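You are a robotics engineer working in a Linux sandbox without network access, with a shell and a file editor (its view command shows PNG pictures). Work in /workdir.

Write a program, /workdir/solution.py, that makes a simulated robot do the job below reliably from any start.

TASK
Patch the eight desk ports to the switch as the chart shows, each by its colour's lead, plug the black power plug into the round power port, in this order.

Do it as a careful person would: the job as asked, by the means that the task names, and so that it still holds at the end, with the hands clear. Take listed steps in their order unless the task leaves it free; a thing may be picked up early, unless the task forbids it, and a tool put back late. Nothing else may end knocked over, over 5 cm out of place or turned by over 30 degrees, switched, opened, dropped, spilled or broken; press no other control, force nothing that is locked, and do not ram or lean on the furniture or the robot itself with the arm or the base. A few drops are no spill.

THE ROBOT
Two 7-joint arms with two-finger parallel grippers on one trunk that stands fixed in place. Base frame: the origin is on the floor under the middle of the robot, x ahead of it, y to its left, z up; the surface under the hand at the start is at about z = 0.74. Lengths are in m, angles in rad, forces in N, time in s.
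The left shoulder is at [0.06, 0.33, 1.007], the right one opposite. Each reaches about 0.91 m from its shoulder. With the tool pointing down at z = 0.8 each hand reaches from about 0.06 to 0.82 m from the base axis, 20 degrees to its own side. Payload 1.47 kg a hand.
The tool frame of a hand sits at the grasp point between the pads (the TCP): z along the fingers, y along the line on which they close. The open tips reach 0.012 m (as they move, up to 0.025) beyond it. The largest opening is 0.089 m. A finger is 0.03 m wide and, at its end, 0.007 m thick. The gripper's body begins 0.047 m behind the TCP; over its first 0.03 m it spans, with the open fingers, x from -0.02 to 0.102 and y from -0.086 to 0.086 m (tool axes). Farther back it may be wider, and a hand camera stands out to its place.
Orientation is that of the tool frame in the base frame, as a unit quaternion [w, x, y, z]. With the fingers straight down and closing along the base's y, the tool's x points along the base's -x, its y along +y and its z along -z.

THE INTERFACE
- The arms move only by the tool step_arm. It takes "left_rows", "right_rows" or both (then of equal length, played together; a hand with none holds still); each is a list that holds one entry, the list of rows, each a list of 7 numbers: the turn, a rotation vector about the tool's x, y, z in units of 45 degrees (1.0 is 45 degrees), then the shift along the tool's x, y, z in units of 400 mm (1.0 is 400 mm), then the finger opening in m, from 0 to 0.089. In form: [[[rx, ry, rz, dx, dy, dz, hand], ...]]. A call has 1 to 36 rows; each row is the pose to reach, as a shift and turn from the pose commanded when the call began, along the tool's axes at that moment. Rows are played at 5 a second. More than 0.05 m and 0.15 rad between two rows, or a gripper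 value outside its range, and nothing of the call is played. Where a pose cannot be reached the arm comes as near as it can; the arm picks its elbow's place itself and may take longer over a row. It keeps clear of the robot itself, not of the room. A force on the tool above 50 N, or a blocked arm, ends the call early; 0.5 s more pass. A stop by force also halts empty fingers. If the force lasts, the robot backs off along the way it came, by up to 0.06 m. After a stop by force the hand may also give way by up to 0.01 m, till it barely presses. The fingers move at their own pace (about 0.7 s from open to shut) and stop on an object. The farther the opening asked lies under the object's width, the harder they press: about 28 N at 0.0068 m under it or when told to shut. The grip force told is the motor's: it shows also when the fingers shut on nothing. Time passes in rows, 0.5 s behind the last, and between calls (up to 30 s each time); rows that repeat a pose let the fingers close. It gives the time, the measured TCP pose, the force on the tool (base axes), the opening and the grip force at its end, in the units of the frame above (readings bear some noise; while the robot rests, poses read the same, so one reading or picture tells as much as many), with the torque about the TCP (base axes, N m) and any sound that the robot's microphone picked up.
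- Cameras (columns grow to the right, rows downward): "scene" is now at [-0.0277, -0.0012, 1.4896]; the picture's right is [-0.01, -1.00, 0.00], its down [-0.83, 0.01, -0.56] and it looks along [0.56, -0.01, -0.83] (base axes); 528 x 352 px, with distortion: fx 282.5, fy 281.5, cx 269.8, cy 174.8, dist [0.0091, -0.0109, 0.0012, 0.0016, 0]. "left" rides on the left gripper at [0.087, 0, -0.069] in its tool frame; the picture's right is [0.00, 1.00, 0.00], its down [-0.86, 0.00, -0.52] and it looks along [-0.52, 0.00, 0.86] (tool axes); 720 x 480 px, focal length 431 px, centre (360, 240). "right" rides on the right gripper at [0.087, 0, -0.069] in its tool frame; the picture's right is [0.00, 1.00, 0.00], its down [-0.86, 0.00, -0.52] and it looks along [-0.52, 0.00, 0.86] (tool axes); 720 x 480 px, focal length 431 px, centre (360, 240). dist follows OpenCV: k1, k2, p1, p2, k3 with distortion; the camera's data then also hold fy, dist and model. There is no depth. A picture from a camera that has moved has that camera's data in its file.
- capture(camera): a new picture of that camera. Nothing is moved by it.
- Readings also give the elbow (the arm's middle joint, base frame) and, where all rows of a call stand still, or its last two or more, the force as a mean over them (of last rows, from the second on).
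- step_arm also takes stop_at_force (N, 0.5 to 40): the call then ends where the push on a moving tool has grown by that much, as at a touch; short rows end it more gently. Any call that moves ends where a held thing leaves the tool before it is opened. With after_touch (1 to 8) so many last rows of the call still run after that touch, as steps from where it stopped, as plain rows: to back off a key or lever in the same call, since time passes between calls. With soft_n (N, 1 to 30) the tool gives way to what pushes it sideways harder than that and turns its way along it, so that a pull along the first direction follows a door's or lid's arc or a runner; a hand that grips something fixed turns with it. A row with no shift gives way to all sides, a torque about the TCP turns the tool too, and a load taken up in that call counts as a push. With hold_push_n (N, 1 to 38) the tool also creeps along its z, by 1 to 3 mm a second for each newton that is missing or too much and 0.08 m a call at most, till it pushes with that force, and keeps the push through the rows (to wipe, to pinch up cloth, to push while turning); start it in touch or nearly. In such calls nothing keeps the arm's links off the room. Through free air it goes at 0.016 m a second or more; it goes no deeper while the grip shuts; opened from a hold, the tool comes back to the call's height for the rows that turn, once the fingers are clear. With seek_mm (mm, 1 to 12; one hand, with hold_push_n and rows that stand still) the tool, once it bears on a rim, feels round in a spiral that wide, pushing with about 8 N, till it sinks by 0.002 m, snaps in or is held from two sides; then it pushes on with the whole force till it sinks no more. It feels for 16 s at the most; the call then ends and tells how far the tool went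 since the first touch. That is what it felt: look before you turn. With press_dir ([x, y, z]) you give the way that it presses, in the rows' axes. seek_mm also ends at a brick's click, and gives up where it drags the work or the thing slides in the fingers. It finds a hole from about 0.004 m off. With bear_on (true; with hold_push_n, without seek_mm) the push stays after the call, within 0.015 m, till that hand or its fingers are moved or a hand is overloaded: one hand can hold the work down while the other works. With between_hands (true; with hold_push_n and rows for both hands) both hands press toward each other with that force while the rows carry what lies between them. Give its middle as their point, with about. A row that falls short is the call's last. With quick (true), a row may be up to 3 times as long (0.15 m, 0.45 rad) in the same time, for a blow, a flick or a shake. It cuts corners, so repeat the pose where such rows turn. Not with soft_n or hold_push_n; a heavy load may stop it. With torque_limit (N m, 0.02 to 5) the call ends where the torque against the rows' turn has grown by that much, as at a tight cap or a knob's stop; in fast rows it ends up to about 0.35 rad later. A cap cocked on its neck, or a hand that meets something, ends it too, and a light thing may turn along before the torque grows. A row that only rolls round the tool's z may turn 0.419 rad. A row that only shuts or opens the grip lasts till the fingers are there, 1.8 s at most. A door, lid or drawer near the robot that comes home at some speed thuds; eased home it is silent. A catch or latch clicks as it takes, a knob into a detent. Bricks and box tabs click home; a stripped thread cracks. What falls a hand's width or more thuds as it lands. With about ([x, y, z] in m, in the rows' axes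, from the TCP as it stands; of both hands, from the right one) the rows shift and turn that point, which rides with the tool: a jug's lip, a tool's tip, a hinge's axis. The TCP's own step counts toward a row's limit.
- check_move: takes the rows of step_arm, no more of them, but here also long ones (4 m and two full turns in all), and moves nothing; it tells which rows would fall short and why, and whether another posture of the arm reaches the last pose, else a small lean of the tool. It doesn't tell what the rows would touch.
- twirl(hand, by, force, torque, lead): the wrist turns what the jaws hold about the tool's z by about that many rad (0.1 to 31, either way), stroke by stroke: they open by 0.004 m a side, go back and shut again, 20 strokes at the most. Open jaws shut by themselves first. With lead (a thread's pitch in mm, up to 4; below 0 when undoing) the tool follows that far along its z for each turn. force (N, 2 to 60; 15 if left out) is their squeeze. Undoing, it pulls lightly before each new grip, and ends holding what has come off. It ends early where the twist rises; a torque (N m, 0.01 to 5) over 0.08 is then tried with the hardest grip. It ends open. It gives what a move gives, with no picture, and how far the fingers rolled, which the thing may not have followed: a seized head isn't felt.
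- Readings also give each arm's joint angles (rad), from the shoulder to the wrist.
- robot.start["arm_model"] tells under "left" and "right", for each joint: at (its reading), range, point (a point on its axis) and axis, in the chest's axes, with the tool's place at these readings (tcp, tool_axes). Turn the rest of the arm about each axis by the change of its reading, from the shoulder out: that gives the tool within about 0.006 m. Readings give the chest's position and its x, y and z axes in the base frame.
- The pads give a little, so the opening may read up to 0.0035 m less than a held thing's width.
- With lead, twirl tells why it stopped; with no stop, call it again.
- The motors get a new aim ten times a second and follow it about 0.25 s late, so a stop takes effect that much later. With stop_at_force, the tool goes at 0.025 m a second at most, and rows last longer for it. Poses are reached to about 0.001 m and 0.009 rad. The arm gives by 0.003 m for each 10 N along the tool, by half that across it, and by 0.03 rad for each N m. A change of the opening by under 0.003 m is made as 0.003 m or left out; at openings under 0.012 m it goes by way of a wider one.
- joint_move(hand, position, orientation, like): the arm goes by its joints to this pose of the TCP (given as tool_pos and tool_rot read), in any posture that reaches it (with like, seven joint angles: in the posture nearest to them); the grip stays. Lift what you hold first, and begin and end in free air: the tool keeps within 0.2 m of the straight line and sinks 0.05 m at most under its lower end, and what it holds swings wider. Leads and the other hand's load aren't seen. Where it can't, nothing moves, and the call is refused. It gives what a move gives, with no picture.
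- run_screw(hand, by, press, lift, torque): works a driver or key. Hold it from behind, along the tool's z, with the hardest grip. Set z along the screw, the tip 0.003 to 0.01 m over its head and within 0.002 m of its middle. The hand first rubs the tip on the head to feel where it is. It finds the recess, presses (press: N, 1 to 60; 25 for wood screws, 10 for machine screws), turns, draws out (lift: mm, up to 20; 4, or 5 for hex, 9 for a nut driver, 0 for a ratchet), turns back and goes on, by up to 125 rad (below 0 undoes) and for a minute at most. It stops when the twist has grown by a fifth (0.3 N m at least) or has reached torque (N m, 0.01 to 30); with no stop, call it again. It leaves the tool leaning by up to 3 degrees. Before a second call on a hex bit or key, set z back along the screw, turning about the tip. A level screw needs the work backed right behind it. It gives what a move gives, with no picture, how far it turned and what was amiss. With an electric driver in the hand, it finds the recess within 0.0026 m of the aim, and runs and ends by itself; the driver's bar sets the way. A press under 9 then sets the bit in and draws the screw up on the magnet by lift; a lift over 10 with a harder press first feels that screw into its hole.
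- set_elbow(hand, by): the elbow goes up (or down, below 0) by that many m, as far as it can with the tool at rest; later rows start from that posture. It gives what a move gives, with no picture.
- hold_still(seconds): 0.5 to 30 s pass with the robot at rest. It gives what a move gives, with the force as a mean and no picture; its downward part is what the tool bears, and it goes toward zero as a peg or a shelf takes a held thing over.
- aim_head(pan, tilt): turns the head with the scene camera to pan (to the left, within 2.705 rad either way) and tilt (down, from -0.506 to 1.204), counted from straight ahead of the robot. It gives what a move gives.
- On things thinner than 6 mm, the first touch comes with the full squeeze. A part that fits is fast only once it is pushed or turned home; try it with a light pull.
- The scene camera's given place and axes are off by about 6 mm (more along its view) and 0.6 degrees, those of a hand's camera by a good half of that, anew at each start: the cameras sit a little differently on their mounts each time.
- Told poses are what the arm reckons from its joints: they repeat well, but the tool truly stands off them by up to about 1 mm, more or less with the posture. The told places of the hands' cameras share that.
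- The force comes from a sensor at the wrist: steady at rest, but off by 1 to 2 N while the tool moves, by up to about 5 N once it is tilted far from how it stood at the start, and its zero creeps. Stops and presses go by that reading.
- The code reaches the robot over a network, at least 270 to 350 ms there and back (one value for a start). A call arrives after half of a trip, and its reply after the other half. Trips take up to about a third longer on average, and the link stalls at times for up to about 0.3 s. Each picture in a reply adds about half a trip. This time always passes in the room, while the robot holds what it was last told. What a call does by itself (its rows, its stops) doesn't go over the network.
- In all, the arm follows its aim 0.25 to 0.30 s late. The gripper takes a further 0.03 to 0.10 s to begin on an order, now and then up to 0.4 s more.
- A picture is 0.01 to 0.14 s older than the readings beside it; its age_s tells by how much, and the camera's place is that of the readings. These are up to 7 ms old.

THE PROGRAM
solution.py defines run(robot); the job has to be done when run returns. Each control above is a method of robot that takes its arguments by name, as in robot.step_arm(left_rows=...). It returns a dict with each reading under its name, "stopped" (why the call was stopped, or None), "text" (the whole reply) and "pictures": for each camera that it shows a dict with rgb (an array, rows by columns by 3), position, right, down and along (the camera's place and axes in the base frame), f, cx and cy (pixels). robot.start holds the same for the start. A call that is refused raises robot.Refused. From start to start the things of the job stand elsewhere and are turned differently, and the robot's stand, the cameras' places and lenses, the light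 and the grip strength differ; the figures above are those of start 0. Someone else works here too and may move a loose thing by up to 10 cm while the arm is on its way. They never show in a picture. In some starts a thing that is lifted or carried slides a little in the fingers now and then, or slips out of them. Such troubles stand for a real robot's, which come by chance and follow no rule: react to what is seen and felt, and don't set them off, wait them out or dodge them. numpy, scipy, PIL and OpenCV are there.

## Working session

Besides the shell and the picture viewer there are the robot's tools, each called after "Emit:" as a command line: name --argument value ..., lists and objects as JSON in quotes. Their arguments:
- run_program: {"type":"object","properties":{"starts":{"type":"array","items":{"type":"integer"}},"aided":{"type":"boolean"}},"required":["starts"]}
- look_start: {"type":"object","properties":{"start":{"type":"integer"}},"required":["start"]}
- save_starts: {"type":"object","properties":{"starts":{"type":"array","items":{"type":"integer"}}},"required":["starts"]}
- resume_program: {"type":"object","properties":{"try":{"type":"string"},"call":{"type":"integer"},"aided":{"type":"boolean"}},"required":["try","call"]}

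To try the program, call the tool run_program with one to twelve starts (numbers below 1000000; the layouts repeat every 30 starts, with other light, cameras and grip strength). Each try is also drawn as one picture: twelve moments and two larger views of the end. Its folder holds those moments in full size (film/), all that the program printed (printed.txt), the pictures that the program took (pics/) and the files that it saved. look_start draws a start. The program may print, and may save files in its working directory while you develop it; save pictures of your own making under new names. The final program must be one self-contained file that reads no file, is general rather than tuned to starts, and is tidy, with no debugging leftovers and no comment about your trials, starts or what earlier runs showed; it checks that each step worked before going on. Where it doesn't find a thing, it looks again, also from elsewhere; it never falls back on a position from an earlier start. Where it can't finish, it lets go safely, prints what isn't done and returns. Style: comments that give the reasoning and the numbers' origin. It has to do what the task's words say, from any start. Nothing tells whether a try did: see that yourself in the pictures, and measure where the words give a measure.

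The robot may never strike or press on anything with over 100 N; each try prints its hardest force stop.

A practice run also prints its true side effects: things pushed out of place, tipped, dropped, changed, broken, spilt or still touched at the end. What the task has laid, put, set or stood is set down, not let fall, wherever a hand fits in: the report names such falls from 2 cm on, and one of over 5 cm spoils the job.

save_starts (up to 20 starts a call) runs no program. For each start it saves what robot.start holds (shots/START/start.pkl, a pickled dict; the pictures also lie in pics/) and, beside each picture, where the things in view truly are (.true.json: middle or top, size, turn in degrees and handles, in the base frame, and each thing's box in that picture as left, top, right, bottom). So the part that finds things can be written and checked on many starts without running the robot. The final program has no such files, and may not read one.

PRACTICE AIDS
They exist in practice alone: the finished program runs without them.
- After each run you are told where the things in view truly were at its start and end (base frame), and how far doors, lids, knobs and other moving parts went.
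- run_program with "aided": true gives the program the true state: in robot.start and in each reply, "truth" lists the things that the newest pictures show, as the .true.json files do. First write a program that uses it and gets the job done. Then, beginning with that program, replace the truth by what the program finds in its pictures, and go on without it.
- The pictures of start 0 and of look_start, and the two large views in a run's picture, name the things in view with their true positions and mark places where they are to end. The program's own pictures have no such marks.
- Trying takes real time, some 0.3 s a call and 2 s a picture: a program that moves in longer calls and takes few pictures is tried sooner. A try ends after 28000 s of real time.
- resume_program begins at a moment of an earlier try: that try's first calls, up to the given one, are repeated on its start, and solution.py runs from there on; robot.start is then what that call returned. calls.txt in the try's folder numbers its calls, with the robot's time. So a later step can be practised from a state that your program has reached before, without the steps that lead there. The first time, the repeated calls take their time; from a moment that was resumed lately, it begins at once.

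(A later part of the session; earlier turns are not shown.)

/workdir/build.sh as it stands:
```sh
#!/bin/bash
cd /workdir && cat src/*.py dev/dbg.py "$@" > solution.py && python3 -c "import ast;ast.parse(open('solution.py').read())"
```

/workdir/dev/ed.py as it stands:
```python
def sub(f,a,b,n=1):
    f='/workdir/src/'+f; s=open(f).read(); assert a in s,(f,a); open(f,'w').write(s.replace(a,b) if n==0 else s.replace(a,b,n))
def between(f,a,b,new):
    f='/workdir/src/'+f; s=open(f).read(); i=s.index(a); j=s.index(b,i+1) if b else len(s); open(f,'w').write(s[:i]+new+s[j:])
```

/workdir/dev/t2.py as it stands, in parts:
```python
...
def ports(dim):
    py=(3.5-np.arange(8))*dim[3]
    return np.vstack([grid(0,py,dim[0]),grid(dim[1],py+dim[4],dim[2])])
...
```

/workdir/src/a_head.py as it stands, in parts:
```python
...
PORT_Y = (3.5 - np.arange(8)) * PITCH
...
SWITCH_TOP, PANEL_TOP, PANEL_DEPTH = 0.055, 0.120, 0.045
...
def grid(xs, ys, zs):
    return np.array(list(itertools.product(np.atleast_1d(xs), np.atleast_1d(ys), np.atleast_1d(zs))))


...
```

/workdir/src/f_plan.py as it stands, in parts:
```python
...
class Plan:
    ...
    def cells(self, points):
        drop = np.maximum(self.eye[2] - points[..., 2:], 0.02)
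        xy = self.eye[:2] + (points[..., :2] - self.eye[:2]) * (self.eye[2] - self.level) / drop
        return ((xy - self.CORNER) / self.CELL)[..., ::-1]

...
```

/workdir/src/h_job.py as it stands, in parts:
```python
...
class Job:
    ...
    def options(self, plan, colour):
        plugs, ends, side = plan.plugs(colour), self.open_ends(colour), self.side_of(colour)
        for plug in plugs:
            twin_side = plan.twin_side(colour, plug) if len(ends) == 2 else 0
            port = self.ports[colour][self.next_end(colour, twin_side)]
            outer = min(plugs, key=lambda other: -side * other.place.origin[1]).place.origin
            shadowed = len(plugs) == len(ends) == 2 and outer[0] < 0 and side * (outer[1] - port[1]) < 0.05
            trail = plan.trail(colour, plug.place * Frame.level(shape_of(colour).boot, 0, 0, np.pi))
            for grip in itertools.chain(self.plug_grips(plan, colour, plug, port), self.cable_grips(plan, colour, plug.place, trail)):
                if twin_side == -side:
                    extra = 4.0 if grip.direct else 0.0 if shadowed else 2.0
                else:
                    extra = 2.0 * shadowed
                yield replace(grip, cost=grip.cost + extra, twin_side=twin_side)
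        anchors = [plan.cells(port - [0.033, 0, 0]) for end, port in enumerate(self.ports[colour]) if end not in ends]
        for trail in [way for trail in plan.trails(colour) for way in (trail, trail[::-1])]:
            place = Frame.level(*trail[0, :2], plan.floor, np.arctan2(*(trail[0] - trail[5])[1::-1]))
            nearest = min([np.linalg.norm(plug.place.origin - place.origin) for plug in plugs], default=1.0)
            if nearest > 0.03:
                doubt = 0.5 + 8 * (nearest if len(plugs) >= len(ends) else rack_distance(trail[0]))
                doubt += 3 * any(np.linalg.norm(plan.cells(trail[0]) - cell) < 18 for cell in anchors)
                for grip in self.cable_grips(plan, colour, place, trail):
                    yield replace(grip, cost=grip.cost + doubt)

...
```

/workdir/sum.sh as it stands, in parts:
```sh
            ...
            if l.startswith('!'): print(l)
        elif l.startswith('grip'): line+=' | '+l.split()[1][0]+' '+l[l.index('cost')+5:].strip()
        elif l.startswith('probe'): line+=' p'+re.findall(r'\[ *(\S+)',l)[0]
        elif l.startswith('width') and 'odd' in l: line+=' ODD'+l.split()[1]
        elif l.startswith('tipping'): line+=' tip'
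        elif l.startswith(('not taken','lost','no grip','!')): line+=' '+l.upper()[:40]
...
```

```bash
cd /workdir && cat > /tmp/e5.py <<'EOF'
exec(open('dev/ed.py').read())
sub('h_job.py','''        anchors = [plan.cells(port - [0.033, 0, 0]) for end, port in enumerate(self.ports[colour]) if end not in ends]
''','''        exits = [port - [0.033, 0, 0] if end == 0 else grid(0, port[1] + np.arange(-0.09, 0.1, 0.01), SWITCH_TOP)
                 for end, port in enumerate(self.ports[colour]) if end not in ends]
        anchors = [cell for points in exits for cell in plan.cells(np.atleast_2d(points))]
        anchors += [plan.cells(point) for point in grid(-0.005, PORT_Y, 0)] * (colour != "black" and 1 not in ends)
''')
sub('h_job.py','''        exits = [port - [0.033, 0, 0] if end == 0 else grid(0, port[1] + np.arange(-0.09, 0.1, 0.01), SWITCH_TOP)
                 for end, port in enumerate(self.ports[colour]) if end not in ends]
        anchors = [cell for points in exits for cell in plan.cells(np.atleast_2d(points))]
        anchors += [plan.cells(point) for point in grid(-0.005, PORT_Y, 0)] * (colour != "black" and 1 not in ends)
''','''        exits = [[self.ports[colour][0] - [0.033, 0, 0]], grid(0, np.arange(-0.14, 0.13, 0.01), 0)]
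        anchors = [plan.cells(point) for end in range(len(self.ports[colour])) if end not in ends for point in exits[end]]
''')
EOF
python3 /tmp/e5.py && python3 dev/t9.py | sed 's/array//g; s/  */ /g' | grep -E "^(53|43)"; sed -i "s/line+=' | '+l.split()\[1\]\[0\]+' '+l\[l.index('cost')+5:\].strip()/line+=' | '+l.split()[1][0]+' '+' '.join(l[l.index('cost')+5:].split())/; s/elif l.startswith('tipping')/elif l.startswith('check') and 'would fall short' in l: line+=' CANT'\n        elif l.startswith('tipping')/" sum.sh; ./build.sh && python3 -c "import solution" && cp -r src dev/src_v2
```

```text
43 21 yellow 0 2 ('left', ([-0.2, 0.4]), ([-0.18, 0.37]), ([2.18, 0. , 0. ]), 4.33, 'C', 0.0) (([-0.11 , 0.195]), 2.27) t 0.5
43 42 white 0 0 ('right', ([-0.05, -0.18]), ([-0.06, -0.15]), ([-1.19, 0. , 0. ]), 3.85, 'C', 0.0) (([-0.08 , -0.225]), -1.06) t 0.2
43 56 orange 1 2 ('right', ([ 0. , -0.28]), ([-0.04, -0.12]), ([-1.34, 0. , 0. ]), 3.29, 'C', -1.0) (([ 0.055, -0.33 ]), -0.8) t 0.7
53 20 white 0 1 ('left', ([-0.01, -0.02]), ([-0.06, -0. ]), ([-0.09, 0. , 0. ]), 7.6, 'C', 0.0) (([-0.035, -0.225]), -0.19) t 0.6
```

Emit:
run_program --starts '[71,73,74,75,78,79,81,83,54,55,56,57]'

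```text
start 71: the program ran to its end; ended at 1559 s after 639 calls; force stops 0; side effects: none; picture: runs/017_start71/film.png
truly, at the start (base frame, m): red patch lead middle [0.529, 0.389, 0.744]; red plug middle [0.645, 0.428, 0.746], turned -82.0 degrees; red plug middle [0.653, 0.398, 0.746], turned -76.0 degrees; yellow patch lead middle [0.448, 0.236, 0.742]; yellow plug middle [0.567, 0.268, 0.746], turned -83.0 degrees; yellow plug middle [0.571, 0.235, 0.746], turned -83.0 degrees; green patch lead middle [0.472, 0.415, 0.744]; green plug middle [0.571, 0.49, 0.746], turned -56.0 degrees; green plug middle [0.58, 0.47, 0.746], turned -60.0 degrees; blue patch lead middle [0.617, 0.369, 0.743]; blue plug middle [0.734, 0.329, 0.746], turned -118.0 degrees; blue plug middle [0.718, 0.299, 0.746], turned -116.0 degrees; orange patch lead middle [0.481, -0.17, 0.743]; orange plug middle [0.586, -0.234, 0.746], turned -133.0 degrees; orange plug middle [0.564, -0.26, 0.746], turned -123.0 degrees; purple patch lead middle [0.509, -0.4, 0.744]
truly, at the end (base frame, m): red patch lead middle [0.555, 0.171, 0.783]; red plug middle [0.694, 0.17, 0.825], turned -88.0 degrees; red plug middle [0.59, 0.111, 0.772], turned -91.0 degrees; yellow patch lead middle [0.568, 0.118, 0.777]; yellow plug middle [0.695, 0.141, 0.825], turned -91.0 degrees; yellow plug middle [0.589, 0.171, 0.772], turned -92.0 degrees; green patch lead middle [0.559, 0.145, 0.776]; green plug middle [0.694, 0.111, 0.825], turned -92.0 degrees; green plug middle [0.59, 0.08, 0.772], turned -90.0 degrees; blue patch lead middle [0.561, 0.196, 0.793]; blue plug middle [0.578, 0.278, 0.761], turned -40.0 degrees; blue plug middle [0.694, 0.081, 0.825], turned -92.0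 degrees; orange patch lead middle [0.574, 0.071, 0.767]; orange plug middle [0.695, 0.05, 0.825], turned -88.0 degrees; orange plug middle [0.589, -0.009, 0.772], turned -91.0 degrees; purple patch lead middle [0.548, -0.018, 0.789]
16 seated ['blue']

start 73: the program ran to its end; ended at 2100 s after 800 calls; force stops 0; side effects: none; picture: runs/017_start73/film.png
truly, at the start (base frame, m): red patch lead middle [0.458, 0.344, 0.743]; red plug middle [0.576, 0.381, 0.746], turned -79.0 degrees; red plug middle [0.581, 0.348, 0.746], turned -82.0 degrees; yellow patch lead middle [0.295, 0.199, 0.742]; yellow plug middle [0.408, 0.15, 0.746], turned -121.0 degrees; yellow plug middle [0.391, 0.122, 0.746], turned -121.0 degrees; green patch lead middle [0.408, 0.432, 0.743]; green plug middle [0.531, 0.447, 0.746], turned -91.0 degrees; green plug middle [0.53, 0.414, 0.746], turned -91.0 degrees; blue patch lead middle [0.349, 0.305, 0.744]; blue plug middle [0.468, 0.342, 0.746], turned -76.0 degrees; blue plug middle [0.468, 0.318, 0.746], turned -79.0 degrees; orange patch lead middle [0.315, -0.212, 0.743]; orange plug middle [0.438, -0.219, 0.746], turned -100.0 degrees; orange plug middle [0.432, -0.251, 0.746], turned -101.0 degrees; purple patch lead middle [0.343, -0.325, 0.745]
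truly, at the end (base frame, m): red patch lead middle [0.4, 0.188, 0.773]; red plug middle [0.545, 0.17, 0.825], turned -90.0 degrees; red plug middle [0.44, 0.11, 0.772], turned -91.0 degrees; yellow patch lead middle [0.429, 0.099, 0.774]; yellow plug middle [0.545, 0.14, 0.825], turned -91.0 degrees; yellow plug middle [0.44, 0.17, 0.772], turned -89.0 degrees; green patch lead middle [0.401, 0.145, 0.779]; green plug middle [0.545, 0.11, 0.825], turned -90.0 degrees; green plug middle [0.44, 0.081, 0.772], turned -91.0 degrees; blue patch lead middle [0.405, 0.07, 0.768]; blue plug middle [0.439, 0.14, 0.772], turned -91.0 degrees; blue plug middle [0.545, 0.08, 0.825], turned -89.0 degrees; orange patch lead middle [0.4, 0.009, 0.78]; orange plug middle [0.545, 0.05, 0.825], turned 91.0 degrees; orange plug middle [0.44, -0.01, 0.772], turned -90.0 degrees; purple patch lead middle [0.413, 0.005, 0.767]
17 seated []

start 74: the program ran to its end; ended at 2431 s after 964 calls; force stops 0; side effects: none; picture: runs/017_start74/film.png
truly, at the start (base frame, m): red patch lead middle [0.462, 0.57, 0.744]; red plug middle [0.575, 0.527, 0.746], turned -115.0 degrees; red plug middle [0.561, 0.498, 0.746], turned -115.0 degrees; yellow patch lead middle [0.306, 0.244, 0.743]; yellow plug middle [0.412, 0.305, 0.746], turned -68.0 degrees; yellow plug middle [0.425, 0.275, 0.746], turned -68.0 degrees; green patch lead middle [0.32, 0.574, 0.743]; green plug middle [0.441, 0.601, 0.746], turned -85.0 degrees; green plug middle [0.443, 0.568, 0.746], turned -85.0 degrees; blue patch lead middle [0.456, 0.484, 0.743]; blue plug middle [0.564, 0.425, 0.746], turned -127.0 degrees; blue plug middle [0.544, 0.398, 0.746], turned -127.0 degrees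; orange patch lead middle [0.42, -0.161, 0.743]; orange plug middle [0.536, -0.119, 0.746], turned -78.0 degrees; orange plug middle [0.543, -0.151, 0.746], turned -78.0 degrees; purple patch lead middle [0.321, -0.395, 0.743]
truly, at the end (base frame, m): red patch lead middle [0.403, 0.296, 0.772]; red plug middle [0.545, 0.27, 0.825], turned -90.0 degrees; red plug middle [0.439, 0.211, 0.772], turned -91.0 degrees; yellow patch lead middle [0.448, 0.404, 0.747]; yellow plug middle [0.478, 0.532, 0.746], turned 165.0 degrees; yellow plug middle [0.526, 0.429, 0.748], turned 129.0 degrees; green patch lead middle [0.4, 0.245, 0.777]; green plug middle [0.545, 0.21, 0.825], turned -90.0 degrees; green plug middle [0.44, 0.18, 0.772], turned -91.0 degrees; blue patch lead middle [0.401, 0.169, 0.768]; blue plug middle [0.44, 0.24, 0.772], turned -90.0 degrees; blue plug middle [0.545, 0.18, 0.825], turned -89.0 degrees; orange patch lead middle [0.404, 0.163, 0.77]; orange plug middle [0.545, 0.151, 0.825], turned -91.0 degrees; orange plug middle [0.44, 0.09, 0.772], turned -90.0 degrees; purple patch lead middle [0.404, 0.08, 0.778]
15 seated ['yellow']

start 75: the program ran to its end; ended at 1284 s after 493 calls; force stops 0; side effects: none; picture: runs/017_start75/film.png
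truly, at the start (base frame, m): red patch lead middle [0.452, 0.625, 0.743]; red plug middle [0.567, 0.579, 0.746], turned -120.0 degrees; red plug middle [0.55, 0.551, 0.746], turned -120.0 degrees; yellow patch lead middle [0.46, 0.381, 0.743]; yellow plug middle [0.57, 0.437, 0.746], turned -71.0 degrees; yellow plug middle [0.581, 0.406, 0.746], turned -71.0 degrees; green patch lead middle [0.529, 0.54, 0.747]; green plug middle [0.629, 0.602, 0.746], turned -59.0 degrees; green plug middle [0.646, 0.574, 0.746], turned -59.0 degrees; blue patch lead middle [0.61, 0.534, 0.743]; blue plug middle [0.732, 0.523, 0.746], turned -103.0 degrees; blue plug middle [0.725, 0.491, 0.746], turned -103.0 degrees; orange patch lead middle [0.424, -0.065, 0.743]; orange plug middle [0.546, -0.05, 0.746], turned -90.0 degrees; orange plug middle [0.546, -0.083, 0.746], turned -91.0 degrees; purple patch lead middle [0.415, -0.217, 0.744]
truly, at the end (base frame, m): red patch lead middle [0.506, 0.298, 0.776]; red plug middle [0.645, 0.32, 0.825], turned -90.0 degrees; red plug middle [0.54, 0.26, 0.772], turned -89.0 degrees; yellow patch lead middle [0.523, 0.247, 0.777]; yellow plug middle [0.645, 0.29, 0.825], turned -90.0 degrees; yellow plug middle [0.54, 0.32, 0.772], turned -90.0 degrees; green patch lead middle [0.501, 0.284, 0.774]; green plug middle [0.644, 0.26, 0.825], turned -91.0 degrees; green plug middle [0.54, 0.231, 0.772], turned -91.0 degrees; blue patch lead middle [0.495, 0.277, 0.788]; blue plug middle [0.539, 0.29, 0.772], turned -91.0 degrees; blue plug middle [0.645, 0.23, 0.825], turned -90.0 degrees; orange patch lead middle [0.508, 0.214, 0.768]; orange plug middle [0.644, 0.201, 0.825], turned -92.0 degrees; orange plug middle [0.54, 0.14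, 0.772], turned -90.0 degrees; purple patch lead middle [0.504, 0.133, 0.779]
17 seated []

start 78: the program ran to its end; ended at 1491 s after 602 calls; force stops 0; side effects: none; picture: runs/017_start78/film.png
truly, at the start (base frame, m): red patch lead middle [0.315, 0.415, 0.743]; red plug middle [0.438, 0.43, 0.746], turned -91.0 degrees; red plug middle [0.436, 0.396, 0.746], turned -85.0 degrees; yellow patch lead middle [0.317, 0.273, 0.743]; yellow plug middle [0.432, 0.229, 0.746], turned -119.0 degrees; yellow plug middle [0.416, 0.2, 0.746], turned -119.0 degrees; green patch lead middle [0.447, 0.464, 0.743]; green plug middle [0.568, 0.442, 0.746], turned -105.0 degrees; green plug middle [0.559, 0.411, 0.746], turned -105.0 degrees; blue patch lead middle [0.376, 0.374, 0.743]; blue plug middle [0.499, 0.359, 0.746], turned -108.0 degrees; blue plug middle [0.488, 0.328, 0.746], turned -105.0 degrees; orange patch lead middle [0.42, -0.245, 0.743]; orange plug middle [0.542, -0.23, 0.746], turned -91.0 degrees; orange plug middle [0.542, -0.263, 0.746], turned -91.0 degrees; purple patch lead middle [0.442, -0.427, 0.743]
truly, at the end (base frame, m): red patch lead middle [0.423, 0.091, 0.777]; red plug middle [0.545, 0.17, 0.825], turned -89.0 degrees; red plug middle [0.44, 0.11, 0.772], turned -90.0 degrees; yellow patch lead middle [0.436, 0.093, 0.77]; yellow plug middle [0.545, 0.14, 0.825], turned -89.0 degrees; yellow plug middle [0.44, 0.17, 0.772], turned -89.0 degrees; green patch lead middle [0.406, 0.149, 0.775]; green plug middle [0.545, 0.11, 0.825], turned -90.0 degrees; green plug middle [0.44, 0.081, 0.772], turned -92.0 degrees; blue patch lead middle [0.405, 0.095, 0.775]; blue plug middle [0.438, 0.14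, 0.772], turned -90.0 degrees; blue plug middle [0.545, 0.08, 0.825], turned -89.0 degrees; orange patch lead middle [0.404, 0.058, 0.77]; orange plug middle [0.545, 0.051, 0.825], turned -91.0 degrees; orange plug middle [0.44, -0.01, 0.772], turned -89.0 degrees; purple patch lead middle [0.404, -0.019, 0.779]
16 seated ['black']

start 79: the program ran to its end; ended at 1738 s after 673 calls; force stops 0; side effects: none; picture: runs/017_start79/film.png
truly, at the start (base frame, m): red patch lead middle [0.623, 0.401, 0.743]; red plug middle [0.713, 0.387, 0.746], turned -64.0 degrees; red plug middle [0.727, 0.357, 0.746], turned -64.0 degrees; yellow patch lead middle [0.493, 0.354, 0.744]; yellow plug middle [0.61, 0.334, 0.746], turned -108.0 degrees; yellow plug middle [0.608, 0.3, 0.746], turned -108.0 degrees; green patch lead middle [0.581, 0.532, 0.743]; green plug middle [0.703, 0.516, 0.746], turned -105.0 degrees; green plug middle [0.695, 0.484, 0.746], turned -105.0 degrees; blue patch lead middle [0.419, 0.42, 0.744]; blue plug middle [0.544, 0.424, 0.746], turned -93.0 degrees; blue plug middle [0.536, 0.396, 0.746], turned -88.0 degrees; orange patch lead middle [0.414, -0.137, 0.743]; orange plug middle [0.532, -0.173, 0.746], turned -115.0 degrees; orange plug middle [0.518, -0.203, 0.746], turned -115.0 degrees; purple patch lead middle [0.44, -0.437, 0.743]
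truly, at the end (base frame, m): red patch lead middle [0.532, 0.256, 0.776]; red plug middle [0.645, 0.22, 0.825], turned -90.0 degrees; red plug middle [0.54, 0.16, 0.772], turned -91.0 degrees; yellow patch lead middle [0.504, 0.151, 0.776]; yellow plug middle [0.644, 0.19, 0.825], turned 92.0 degrees; yellow plug middle [0.54, 0.22, 0.772], turned 90.0 degrees; green patch lead middle [0.505, 0.199, 0.778]; green plug middle [0.645, 0.16, 0.825], turned -90.0 degrees; green plug middle [0.54, 0.13, 0.772], turned -91.0 degrees; blue patch lead middle [0.519, 0.119, 0.776]; blue plug middle [0.54, 0.19, 0.772], turned -90.0 degrees; blue plug middle [0.645, 0.13, 0.825], turned -90.0 degrees; orange patch lead middle [0.499, 0.11, 0.768]; orange plug middle [0.645, 0.1, 0.825], turned -91.0 degrees; orange plug middle [0.54, 0.04, 0.772], turned -90.0 degrees; purple patch lead middle [0.503, 0.033, 0.779]
16 seated ['black']

start 81: the program ran to its end; ended at 1352 s after 577 calls; force stops 0; side effects: none; picture: runs/017_start81/film.png
truly, at the start (base frame, m): red patch lead middle [0.584, 0.337, 0.745]; red plug middle [0.688, 0.398, 0.746], turned -66.0 degrees; red plug middle [0.702, 0.368, 0.746], turned -66.0 degrees; yellow patch lead middle [0.417, 0.256, 0.743]; yellow plug middle [0.54, 0.256, 0.746], turned -98.0 degrees; yellow plug middle [0.536, 0.223, 0.746], turned -98.0 degrees; green patch lead middle [0.545, 0.441, 0.743]; green plug middle [0.662, 0.494, 0.746], turned -70.0 degrees; green plug middle [0.662, 0.459, 0.746], turned -68.0 degrees; blue patch lead middle [0.433, 0.365, 0.743]; blue plug middle [0.551, 0.333, 0.746], turned -107.0 degrees; blue plug middle [0.543, 0.31, 0.746], turned -116.0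 degrees; orange patch lead middle [0.444, -0.221, 0.743]; orange plug middle [0.567, -0.227, 0.746], turned -101.0 degrees; orange plug middle [0.561, -0.26, 0.746], turned -101.0 degrees; purple patch lead middle [0.437, -0.4, 0.743]
truly, at the end (base frame, m): red patch lead middle [0.498, 0.187, 0.772]; red plug middle [0.645, 0.17, 0.825], turned -90.0 degrees; red plug middle [0.54, 0.11, 0.772], turned -90.0 degrees; yellow patch lead middle [0.525, 0.097, 0.777]; yellow plug middle [0.644, 0.14, 0.825], turned -90.0 degrees; yellow plug middle [0.54, 0.17, 0.772], turned -89.0 degrees; green patch lead middle [0.503, 0.146, 0.776]; green plug middle [0.645, 0.11, 0.825], turned -90.0 degrees; green plug middle [0.54, 0.081, 0.772], turned -91.0 degrees; blue patch lead middle [0.504, 0.07, 0.775]; blue plug middle [0.539, 0.14, 0.772], turned -90.0 degrees; blue plug middle [0.645, 0.08, 0.825], turned -90.0 degrees; orange patch lead middle [0.505, 0.062, 0.767]; orange plug middle [0.645, 0.051, 0.825], turned -91.0 degrees; orange plug middle [0.54, -0.01, 0.772], turned -90.0 degrees; purple patch lead middle [0.504, -0.018, 0.778]
17 seated []

start 83: the program ran to its end; ended at 1099 s after 437 calls; force stops 0; side effects: none; picture: runs/017_start83/film.png
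truly, at the start (base frame, m): red patch lead middle [0.572, 0.411, 0.743]; red plug middle [0.677, 0.477, 0.746], turned -65.0 degrees; red plug middle [0.69, 0.447, 0.746], turned -65.0 degrees; yellow patch lead middle [0.513, 0.301, 0.744]; yellow plug middle [0.63, 0.337, 0.746], turned -82.0 degrees; yellow plug middle [0.637, 0.305, 0.746], turned -80.0 degrees; green patch lead middle [0.558, 0.539, 0.743]; green plug middle [0.68, 0.561, 0.746], turned -87.0 degrees; green plug middle [0.681, 0.528, 0.746], turned -87.0 degrees; blue patch lead middle [0.621, 0.336, 0.743]; blue plug middle [0.737, 0.378, 0.746], turned -78.0 degrees; blue plug middle [0.744, 0.345, 0.746], turned -78.0 degrees; orange patch lead middle [0.515, -0.191, 0.743]; orange plug middle [0.636, -0.167, 0.746], turned -86.0 degrees; orange plug middle [0.638, -0.2, 0.746], turned -86.0 degrees; purple patch lead middle [0.57, -0.326, 0.744]
truly, at the end (base frame, m): red patch lead middle [0.551, 0.239, 0.773]; red plug middle [0.695, 0.22, 0.825], turned -90.0 degrees; red plug middle [0.589, 0.161, 0.772], turned -92.0 degrees; yellow patch lead middle [0.576, 0.144, 0.777]; yellow plug middle [0.694, 0.19, 0.825], turned -90.0 degrees; yellow plug middle [0.59, 0.22, 0.772], turned -90.0 degrees; green patch lead middle [0.55, 0.195, 0.779]; green plug middle [0.695, 0.16, 0.825], turned -90.0 degrees; green plug middle [0.59, 0.13, 0.772], turned -90.0 degrees; blue patch lead middle [0.545, 0.127, 0.773]; blue plug middle [0.589, 0.191, 0.772], turned -92.0 degrees; blue plug middle [0.695, 0.13, 0.825], turned -88.0 degrees; orange patch lead middle [0.557, 0.112, 0.766]; orange plug middle [0.695, 0.101, 0.825], turned -91.0 degrees; orange plug middle [0.59, 0.04, 0.772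], turned -90.0 degrees; purple patch lead middle [0.538, 0.055, 0.804]
17 seated []

start 54: the program ran to its end; ended at 1190 s after 463 calls; force stops 0; side effects: none; picture: runs/017_start54/film.png
truly, at the start (base frame, m): red patch lead middle [0.507, 0.423, 0.743]; red plug middle [0.618, 0.456, 0.746], turned -65.0 degrees; red plug middle [0.632, 0.426, 0.746], turned -65.0 degrees; yellow patch lead middle [0.327, 0.213, 0.742]; yellow plug middle [0.439, 0.265, 0.746], turned -73.0 degrees; yellow plug middle [0.449, 0.233, 0.746], turned -73.0 degrees; green patch lead middle [0.554, 0.597, 0.743]; green plug middle [0.666, 0.544, 0.746], turned -123.0 degrees; green plug middle [0.648, 0.517, 0.746], turned -123.0 degrees; blue patch lead middle [0.365, 0.373, 0.743]; blue plug middle [0.486, 0.398, 0.746], turned -86.0 degrees; blue plug middle [0.488, 0.365, 0.746], turned -86.0 degrees; orange patch lead middle [0.375, -0.24, 0.743]; orange plug middle [0.485, -0.185, 0.746], turned -71.0 degrees; orange plug middle [0.496, -0.216, 0.746], turned -71.0 degrees; purple patch lead middle [0.487, -0.376, 0.743]
truly, at the end (base frame, m): red patch lead middle [0.461, 0.249, 0.774]; red plug middle [0.595, 0.22, 0.825], turned -90.0 degrees; red plug middle [0.49, 0.16, 0.772], turned -91.0 degrees; yellow patch lead middle [0.476, 0.146, 0.777]; yellow plug middle [0.595, 0.19, 0.825], turned -89.0 degrees; yellow plug middle [0.49, 0.22, 0.772], turned -89.0 degrees; green patch lead middle [0.454, 0.198, 0.778]; green plug middle [0.595, 0.16, 0.825], turned -90.0 degrees; green plug middle [0.49, 0.13, 0.772], turned -92.0 degrees; blue patch lead middle [0.449, 0.119, 0.77]; blue plug middle [0.49, 0.19, 0.772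], turned -90.0 degrees; blue plug middle [0.595, 0.13, 0.825], turned -88.0 degrees; orange patch lead middle [0.437, 0.082, 0.774]; orange plug middle [0.595, 0.1, 0.825], turned -91.0 degrees; orange plug middle [0.49, 0.04, 0.772], turned -89.0 degrees; purple patch lead middle [0.452, 0.033, 0.783]
17 seated []

start 55: the program ran to its end; ended at 1120 s after 434 calls; force stops 0; side effects: none; picture: runs/017_start55/film.png
truly, at the start (base frame, m): red patch lead middle [0.587, 0.439, 0.743]; red plug middle [0.705, 0.477, 0.746], turned -80.0 degrees; red plug middle [0.709, 0.444, 0.746], turned -79.0 degrees; yellow patch lead middle [0.432, 0.225, 0.742]; yellow plug middle [0.55, 0.258, 0.746], turned -82.0 degrees; yellow plug middle [0.555, 0.226, 0.746], turned -82.0 degrees; green patch lead middle [0.637, 0.575, 0.743]; green plug middle [0.748, 0.52, 0.746], turned -109.0 degrees; blue patch lead middle [0.645, 0.402, 0.743]; blue plug middle [0.77, 0.386, 0.746], turned -107.0 degrees; blue plug middle [0.756, 0.356, 0.746], turned -102.0 degrees; orange patch lead middle [0.517, -0.184, 0.744]; orange plug middle [0.637, -0.179, 0.746], turned -96.0 degrees; orange plug middle [0.641, -0.2, 0.746], turned -93.0 degrees; purple patch lead middle [0.57, -0.424, 0.743]; purple plug middle [0.68, -0.367, 0.746], turned -70.0 degrees
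truly, at the end (base frame, m): red patch lead middle [0.567, 0.138, 0.786]; red plug middle [0.694, 0.22, 0.825], turned -88.0 degrees; red plug middle [0.59, 0.16, 0.772], turned -90.0 degrees; yellow patch lead middle [0.575, 0.148, 0.776]; yellow plug middle [0.695, 0.19, 0.825], turned -90.0 degrees; yellow plug middle [0.59, 0.22, 0.772], turned -90.0 degrees; green patch lead middle [0.56, 0.207, 0.79]; green plug middle [0.695, 0.16, 0.825], turned -90.0 degrees; green plug middle [0.59, 0.131, 0.772], turned -91.0 degrees; blue patch lead middle [0.548, 0.14, 0.791]; blue plug middle [0.589, 0.19, 0.772], turned -90.0 degrees; blue plug middle [0.695, 0.13, 0.825], turned -89.0 degrees; orange patch lead middle [0.555, 0.113, 0.768]; orange plug middle [0.695, 0.1, 0.825], turned -91.0 degrees; orange plug middle [0.59, 0.04, 0.772], turned -90.0 degrees; purple patch lead middle [0.557, 0.029, 0.778]
17 seated []

start 56: the program ran to its end; ended at 1391 s after 522 calls; force stops 0; side effects: none; picture: runs/017_start56/film.png
truly, at the start (base frame, m): red patch lead middle [0.322, 0.408, 0.743]; red plug middle [0.443, 0.383, 0.746], turned -110.0 degrees; red plug middle [0.432, 0.352, 0.746], turned -110.0 degrees; yellow patch lead middle [0.472, 0.225, 0.743]; yellow plug middle [0.597, 0.217, 0.746], turned -110.0 degrees; yellow plug middle [0.585, 0.186, 0.746], turned -110.0 degrees; green patch lead middle [0.475, 0.366, 0.746]; green plug middle [0.595, 0.343, 0.746], turned -108.0 degrees; green plug middle [0.585, 0.312, 0.746], turned -108.0 degrees; blue patch lead middle [0.294, 0.314, 0.743]; blue plug middle [0.417, 0.297, 0.746], turned -106.0 degrees; blue plug middle [0.408, 0.265, 0.746], turned -106.0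 degrees; orange patch lead middle [0.332, -0.27, 0.743]; orange plug middle [0.455, -0.278, 0.746], turned -101.0 degrees; orange plug middle [0.448, -0.31, 0.746], turned -101.0 degrees; purple patch lead middle [0.396, -0.445, 0.743]
truly, at the end (base frame, m): red patch lead middle [0.349, 0.137, 0.773]; red plug middle [0.495, 0.12, 0.825], turned -90.0 degrees; red plug middle [0.39, 0.06, 0.772], turned -91.0 degrees; yellow patch lead middle [0.372, 0.045, 0.778]; yellow plug middle [0.495, 0.09, 0.825], turned -90.0 degrees; yellow plug middle [0.39, 0.12, 0.772], turned -89.0 degrees; green patch lead middle [0.357, 0.073, 0.775]; green plug middle [0.495, 0.06, 0.825], turned -90.0 degrees; green plug middle [0.39, 0.031, 0.772], turned -92.0 degrees; blue patch lead middle [0.35, 0.02, 0.769]; blue plug middle [0.39, 0.09, 0.772], turned -90.0 degrees; blue plug middle [0.495, 0.03, 0.825], turned -90.0 degrees; orange patch lead middle [0.354, 0.011, 0.771]; orange plug middle [0.495, 0.0, 0.825], turned -90.0 degrees; orange plug middle [0.39, -0.06, 0.772], turned -90.0 degrees; purple patch lead middle [0.353, -0.067, 0.779]
17 seated []

start 57: the program ran to its end; ended at 1644 s after 619 calls; force stops 0; side effects: none; picture: runs/017_start57/film.png
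truly, at the start (base frame, m): red patch lead middle [0.389, 0.343, 0.743]; red plug middle [0.506, 0.383, 0.746], turned -79.0 degrees; red plug middle [0.512, 0.35, 0.746], turned -79.0 degrees; yellow patch lead middle [0.568, 0.179, 0.745]; yellow plug middle [0.675, 0.191, 0.746], turned -63.0 degrees; yellow plug middle [0.69, 0.162, 0.746], turned -63.0 degrees; green patch lead middle [0.479, 0.422, 0.743]; green plug middle [0.574, 0.399, 0.746], turned -68.0 degrees; green plug middle [0.586, 0.368, 0.746], turned -68.0 degrees; blue patch lead middle [0.523, 0.3, 0.743]; blue plug middle [0.645, 0.273, 0.746], turned -126.0 degrees; blue plug middle [0.626, 0.247, 0.746], turned -126.0 degrees; orange patch lead middle [0.478, -0.328, 0.747]; orange plug middle [0.589, -0.278, 0.746], turned -77.0 degrees; orange plug middle [0.597, -0.31, 0.746], turned -77.0 degrees; purple patch lead middle [0.362, -0.413, 0.743]
truly, at the end (base frame, m): red patch lead middle [0.458, 0.127, 0.77]; red plug middle [0.595, 0.12, 0.825], turned -89.0 degrees; red plug middle [0.489, 0.06, 0.772], turned -91.0 degrees; yellow patch lead middle [0.469, 0.175, 0.77]; yellow plug middle [0.563, 0.182, 0.753], turned 18.0 degrees; yellow plug middle [0.489, 0.121, 0.772], turned -92.0 degrees; green patch lead middle [0.498, 0.13, 0.786]; green plug middle [0.595, 0.06, 0.825], turned -90.0 degrees; green plug middle [0.49, 0.031, 0.772], turned -92.0 degrees; blue patch lead middle [0.449, 0.024, 0.768]; blue plug middle [0.49, 0.09, 0.772], turned -91.0 degrees; blue plug middle [0.595, 0.03, 0.825], turned -91.0 degrees; orange patch lead middle [0.443, 0.002, 0.773]; orange plug middle [0.595, 0.0, 0.825], turned -90.0 degrees; orange plug middle [0.489, -0.06,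 0.772], turned -88.0 degrees; purple patch lead middle [0.464, -0.065, 0.791]
16 seated ['yellow']
```

```bash
cd /workdir && cat > /tmp/c.py <<'EOF'
import sys,re
prev=None;n=0
for l in sys.stdin:
    l=l.rstrip(); key=re.sub(r't=\d+|s\d+-\d+|\d\.\d+','',l)
    if key==prev: n+=1; continue
    if n: print(f'   (+{n} alike)')
    prev,n=key,0; print(l[:125])
if n: print(f'   (+{n} alike)')
EOF
cp /tmp/c.py dev/squeeze.py; ./sum.sh 017_start{71,74,78,79,57} 2>&1 | python3 dev/squeeze.py
```

```text
##### 017_start71
yellow 0 t=88 | l 0.03 direct0 stop p-4.5 SNAP s17-20
  ok: ye1 wh0 wh1 or0 or1
pink 0 t=400 | r 2.60 cable s41-42
  ok: pi0 pi1 pu0 pu1
green 0 t=650 | l 2.37 cable s59-60
  ok: gr0 gr1
red 0 t=787 | l 0.39 direct0 stop p-5.8 SNAP s69-73
  ok: re1 bl0
blue 1 t=954 | l 0.03 direct0 p-6.2 p-4.8 s82-87
   (+1 alike)
blue 1 t=1130 | l 0.03 direct0 NOT TAKEN s94-95
blue 1 t=1141 | l 0.53 direct0 p-10. p-9.2 p-8.5 p-7.6 p-10.3 p-7.2 s96-101
blue 1 t=1242 | l 0.35 direct0 ODD0.0115 tip s102-104
blue 1 t=1286 | l 0.03 direct0 NOT TAKEN s105-107
   (+5 alike)
blue 1 t=1387 | l 2.33 cable NOT TAKEN s123-125
   (+2 alike)
  ok: bl0
end 0 t=1550 s142-142
##### 017_start74
yellow 0 t=84 | l 1.22 outer s17-18
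yellow 0 t=122 | l 0.33 direct0 stop short p-8.7 p-5.6 stop s19-23
yellow 0 t=197 | l 3.25 outer s24-25
yellow 0 t=237 | l 0.17 direct0 ODD0.0122 tip tip s26-27
yellow 0 t=280 | l 0.15 direct0 ODD0.0122 tip s28-29
   (+2 alike)
  ok: bl0 bl1
white 0 t=513 | l 0.64 direct0 NOT TAKEN s42-43
white 0 t=531 | r 0.94 direct0 stop NOT TAKEN s44-45
white 0 t=565 | l 2.24 direct0 NOT TAKEN s46-47
white 0 t=602 | r 2.49 direct0 NOT TAKEN s48-49
white 0 t=638 | r 3.64 outer NOT TAKEN s50-52
white 0 t=674 | l 3.66 outer s53-55
  ok: wh0 wh1 or0
orange 1 t=893 | r 0.11 direct0 NOT TAKEN s68-69
orange 1 t=904 | r 2.47 cable stop short s70-71
  ok: or1 pi0 pi1 re0 re1
green 0 t=1211 | l 4.61 cable s92-93
  ok: gr0 gr1 pu0 pu1
yellow 0 t=1463 | l 0.17 direct0 ODD0.0122 tip s110-111
yellow 0 t=1500 short short | l 0.35 direct0 ODD0.0122 tip s112-113
yellow 0 t=1546 | l 0.15 direct0 ODD0.0179 s114-115
yellow 0 t=1584 | l 0.17 direct0 ODD0.0122 tip s116-117
yellow 0 t=1618 | l 0.17 direct0 ODD0.0122 tip tip s118-119
yellow 0 t=1655 | l 0.17 direct0 ODD0.0122 tip s120-121
yellow 0 t=1701 | l 0.17 direct0 ODD0.0122 tip tip s122-123
black 0 t=1746 | l 0.37 direct0 stop p-9.2 p-9. p-8.4 p-15. p-14. s124-128
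black 0 t=1841 | l 0.17 direct0 p-12. p-10.7 p-12.9 p-15.5 p-11.6 p-13. p-11.1 p-12.5 p-14.9 p-12.9 s129-134
black 0 t=1950 | l 0.18 direct0 p-11.5 p-11.4 p-11.6 p-11.8 p-10.5 p-9.5 p-16.4 p-16.2 p-16.9 p-17.6 s135-140
black 0 t=2056 | l 0.18 direct0 p-12.8 p-16. p-18.9 p-15.6 p-14.5 p-10.2 p-10.9 p-13.5 p-11.8 p-14. s141-146
black 0 t=2159 | l 0.15 direct0 stop stop s147-150
black 0 t=2230 | l 0.20 direct0 p-11.7 p-8.9 p-11.9 p-12. p-10.4 p-12.1 p-8.4 p-11.4 p-12.3 p-11.5 s151-156
black 0 t=2338 | l 0.11 direct0 p-12.6 p-12. p-10.8 p-14.5 p-15.4 p-7. SNAP s157-162
end 0 t=2422 s163-163
##### 017_start78
  ok: ye0
yellow 1 t=130 | l 0.32 direct1 short !REFUSED p-4.8 SNAP s21-24
  ok: wh0 wh1 or0 or1 re0 re1 bl0 bl1 pi0 pi1
green 0 t=717 | l 1.59 s65-66
  ok: gr0 gr1 pu0 pu1
black 0 t=998 | r 0.39 direct0 p0. p-0.4 s84-89
black 0 t=1090 | r 0.39 direct0 p-0.4 stop short stop short stop short stop short stop short s90-93
black 0 t=1145 | l 3.57 cable stop NOT TAKEN s94-98
black 0 t=1194 | l 0.24 direct0 p-0.4 p-0.3 stop short s99-104
black 0 t=1276 | l 2.70 cable s105-106
black 0 t=1308 | r 0.39 direct0 p-1. p-1.2 s107-112
black 0 t=1397 | r 0.39 direct0 p-0.1 p-0.2 s113-118
end 0 t=1482 s119-119
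##### 017_start79
white 0 t=91 | r 2.58 cable s17-18
  ok: wh0 wh1 or0 or1 bl0 bl1
yellow 0 t=454 NO GRIP s43-43
yellow 0 t=458 | l 2.49 cable s44-47
yellow 0 t=500 | l 5.52 cable stop NOT TAKEN s48-49
yellow 0 t=525 NO GRIP s50-50
yellow 0 t=528 | l 4.00 cable s51-52
yellow 0 t=562 | l 0.03 direct0 LEFT short tip LOST s53-54
  ok: ye0 ye1 re0 re1 pi0 pi1 gr0 gr1 pu0 pu1
black 0 t=1157 | r 1.49 s97-98
black 0 t=1203 | r 0.38 direct0 p-2.8 p-3.2 s99-104
   (+1 alike)
black 0 t=1384 | l 0.32 direct0 p-7.8 p-6.5 short p-5.7 short s111-116
black 0 t=1485 | l 0.26 direct0 p-8.1 p-7. short p-8.1 p-6.8 short s117-122
black 0 t=1586 | r 2.50 cable s123-124
black 0 t=1628 | r 0.38 direct0 p-5.3 p-5.2 s125-130
end 0 t=1726 s131-131
##### 017_start57
white 0 t=85 | r 0.49 direct0 NOT TAKEN s17-18
  ok: wh0 wh1
yellow 0 t=215 NO GRIP s27-27
yellow 0 t=219 | l 4.16 cable stop short s28-29
yellow 0 t=261 | r 3.85 cable stop short s30-31
yellow 0 t=297 | l 3.85 outer s32-33
   (+3 alike)
  ok: bl0 bl1 or0 or1 re0 re1 pi0 pi1 gr0 gr1
purple 0 t=994 | r 0.40 direct0 stop stop short s80-83
  ok: pu0 pu1
yellow 0 t=1190 | l 6.30 cable s92-93
  ok: ye0
yellow 1 t=1275 | r 0.38 direct1 NOT TAKEN s98-100
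yellow 1 t=1300 | l 0.49 direct1 stop short stop short stop short s101-102
   (+1 alike)
yellow 1 t=1380 | l 0.39 direct1 stop s105-107
yellow 1 t=1440 | l 0.37 direct1 ODD0.0173 s108-109
   (+1 alike)
yellow 1 t=1512 | l 1.00 direct1 NOT TAKEN s112-113
black 0 t=1532 | r 1.44 s114-115
  ok: bl0
end 0 t=1634 s120-120
```

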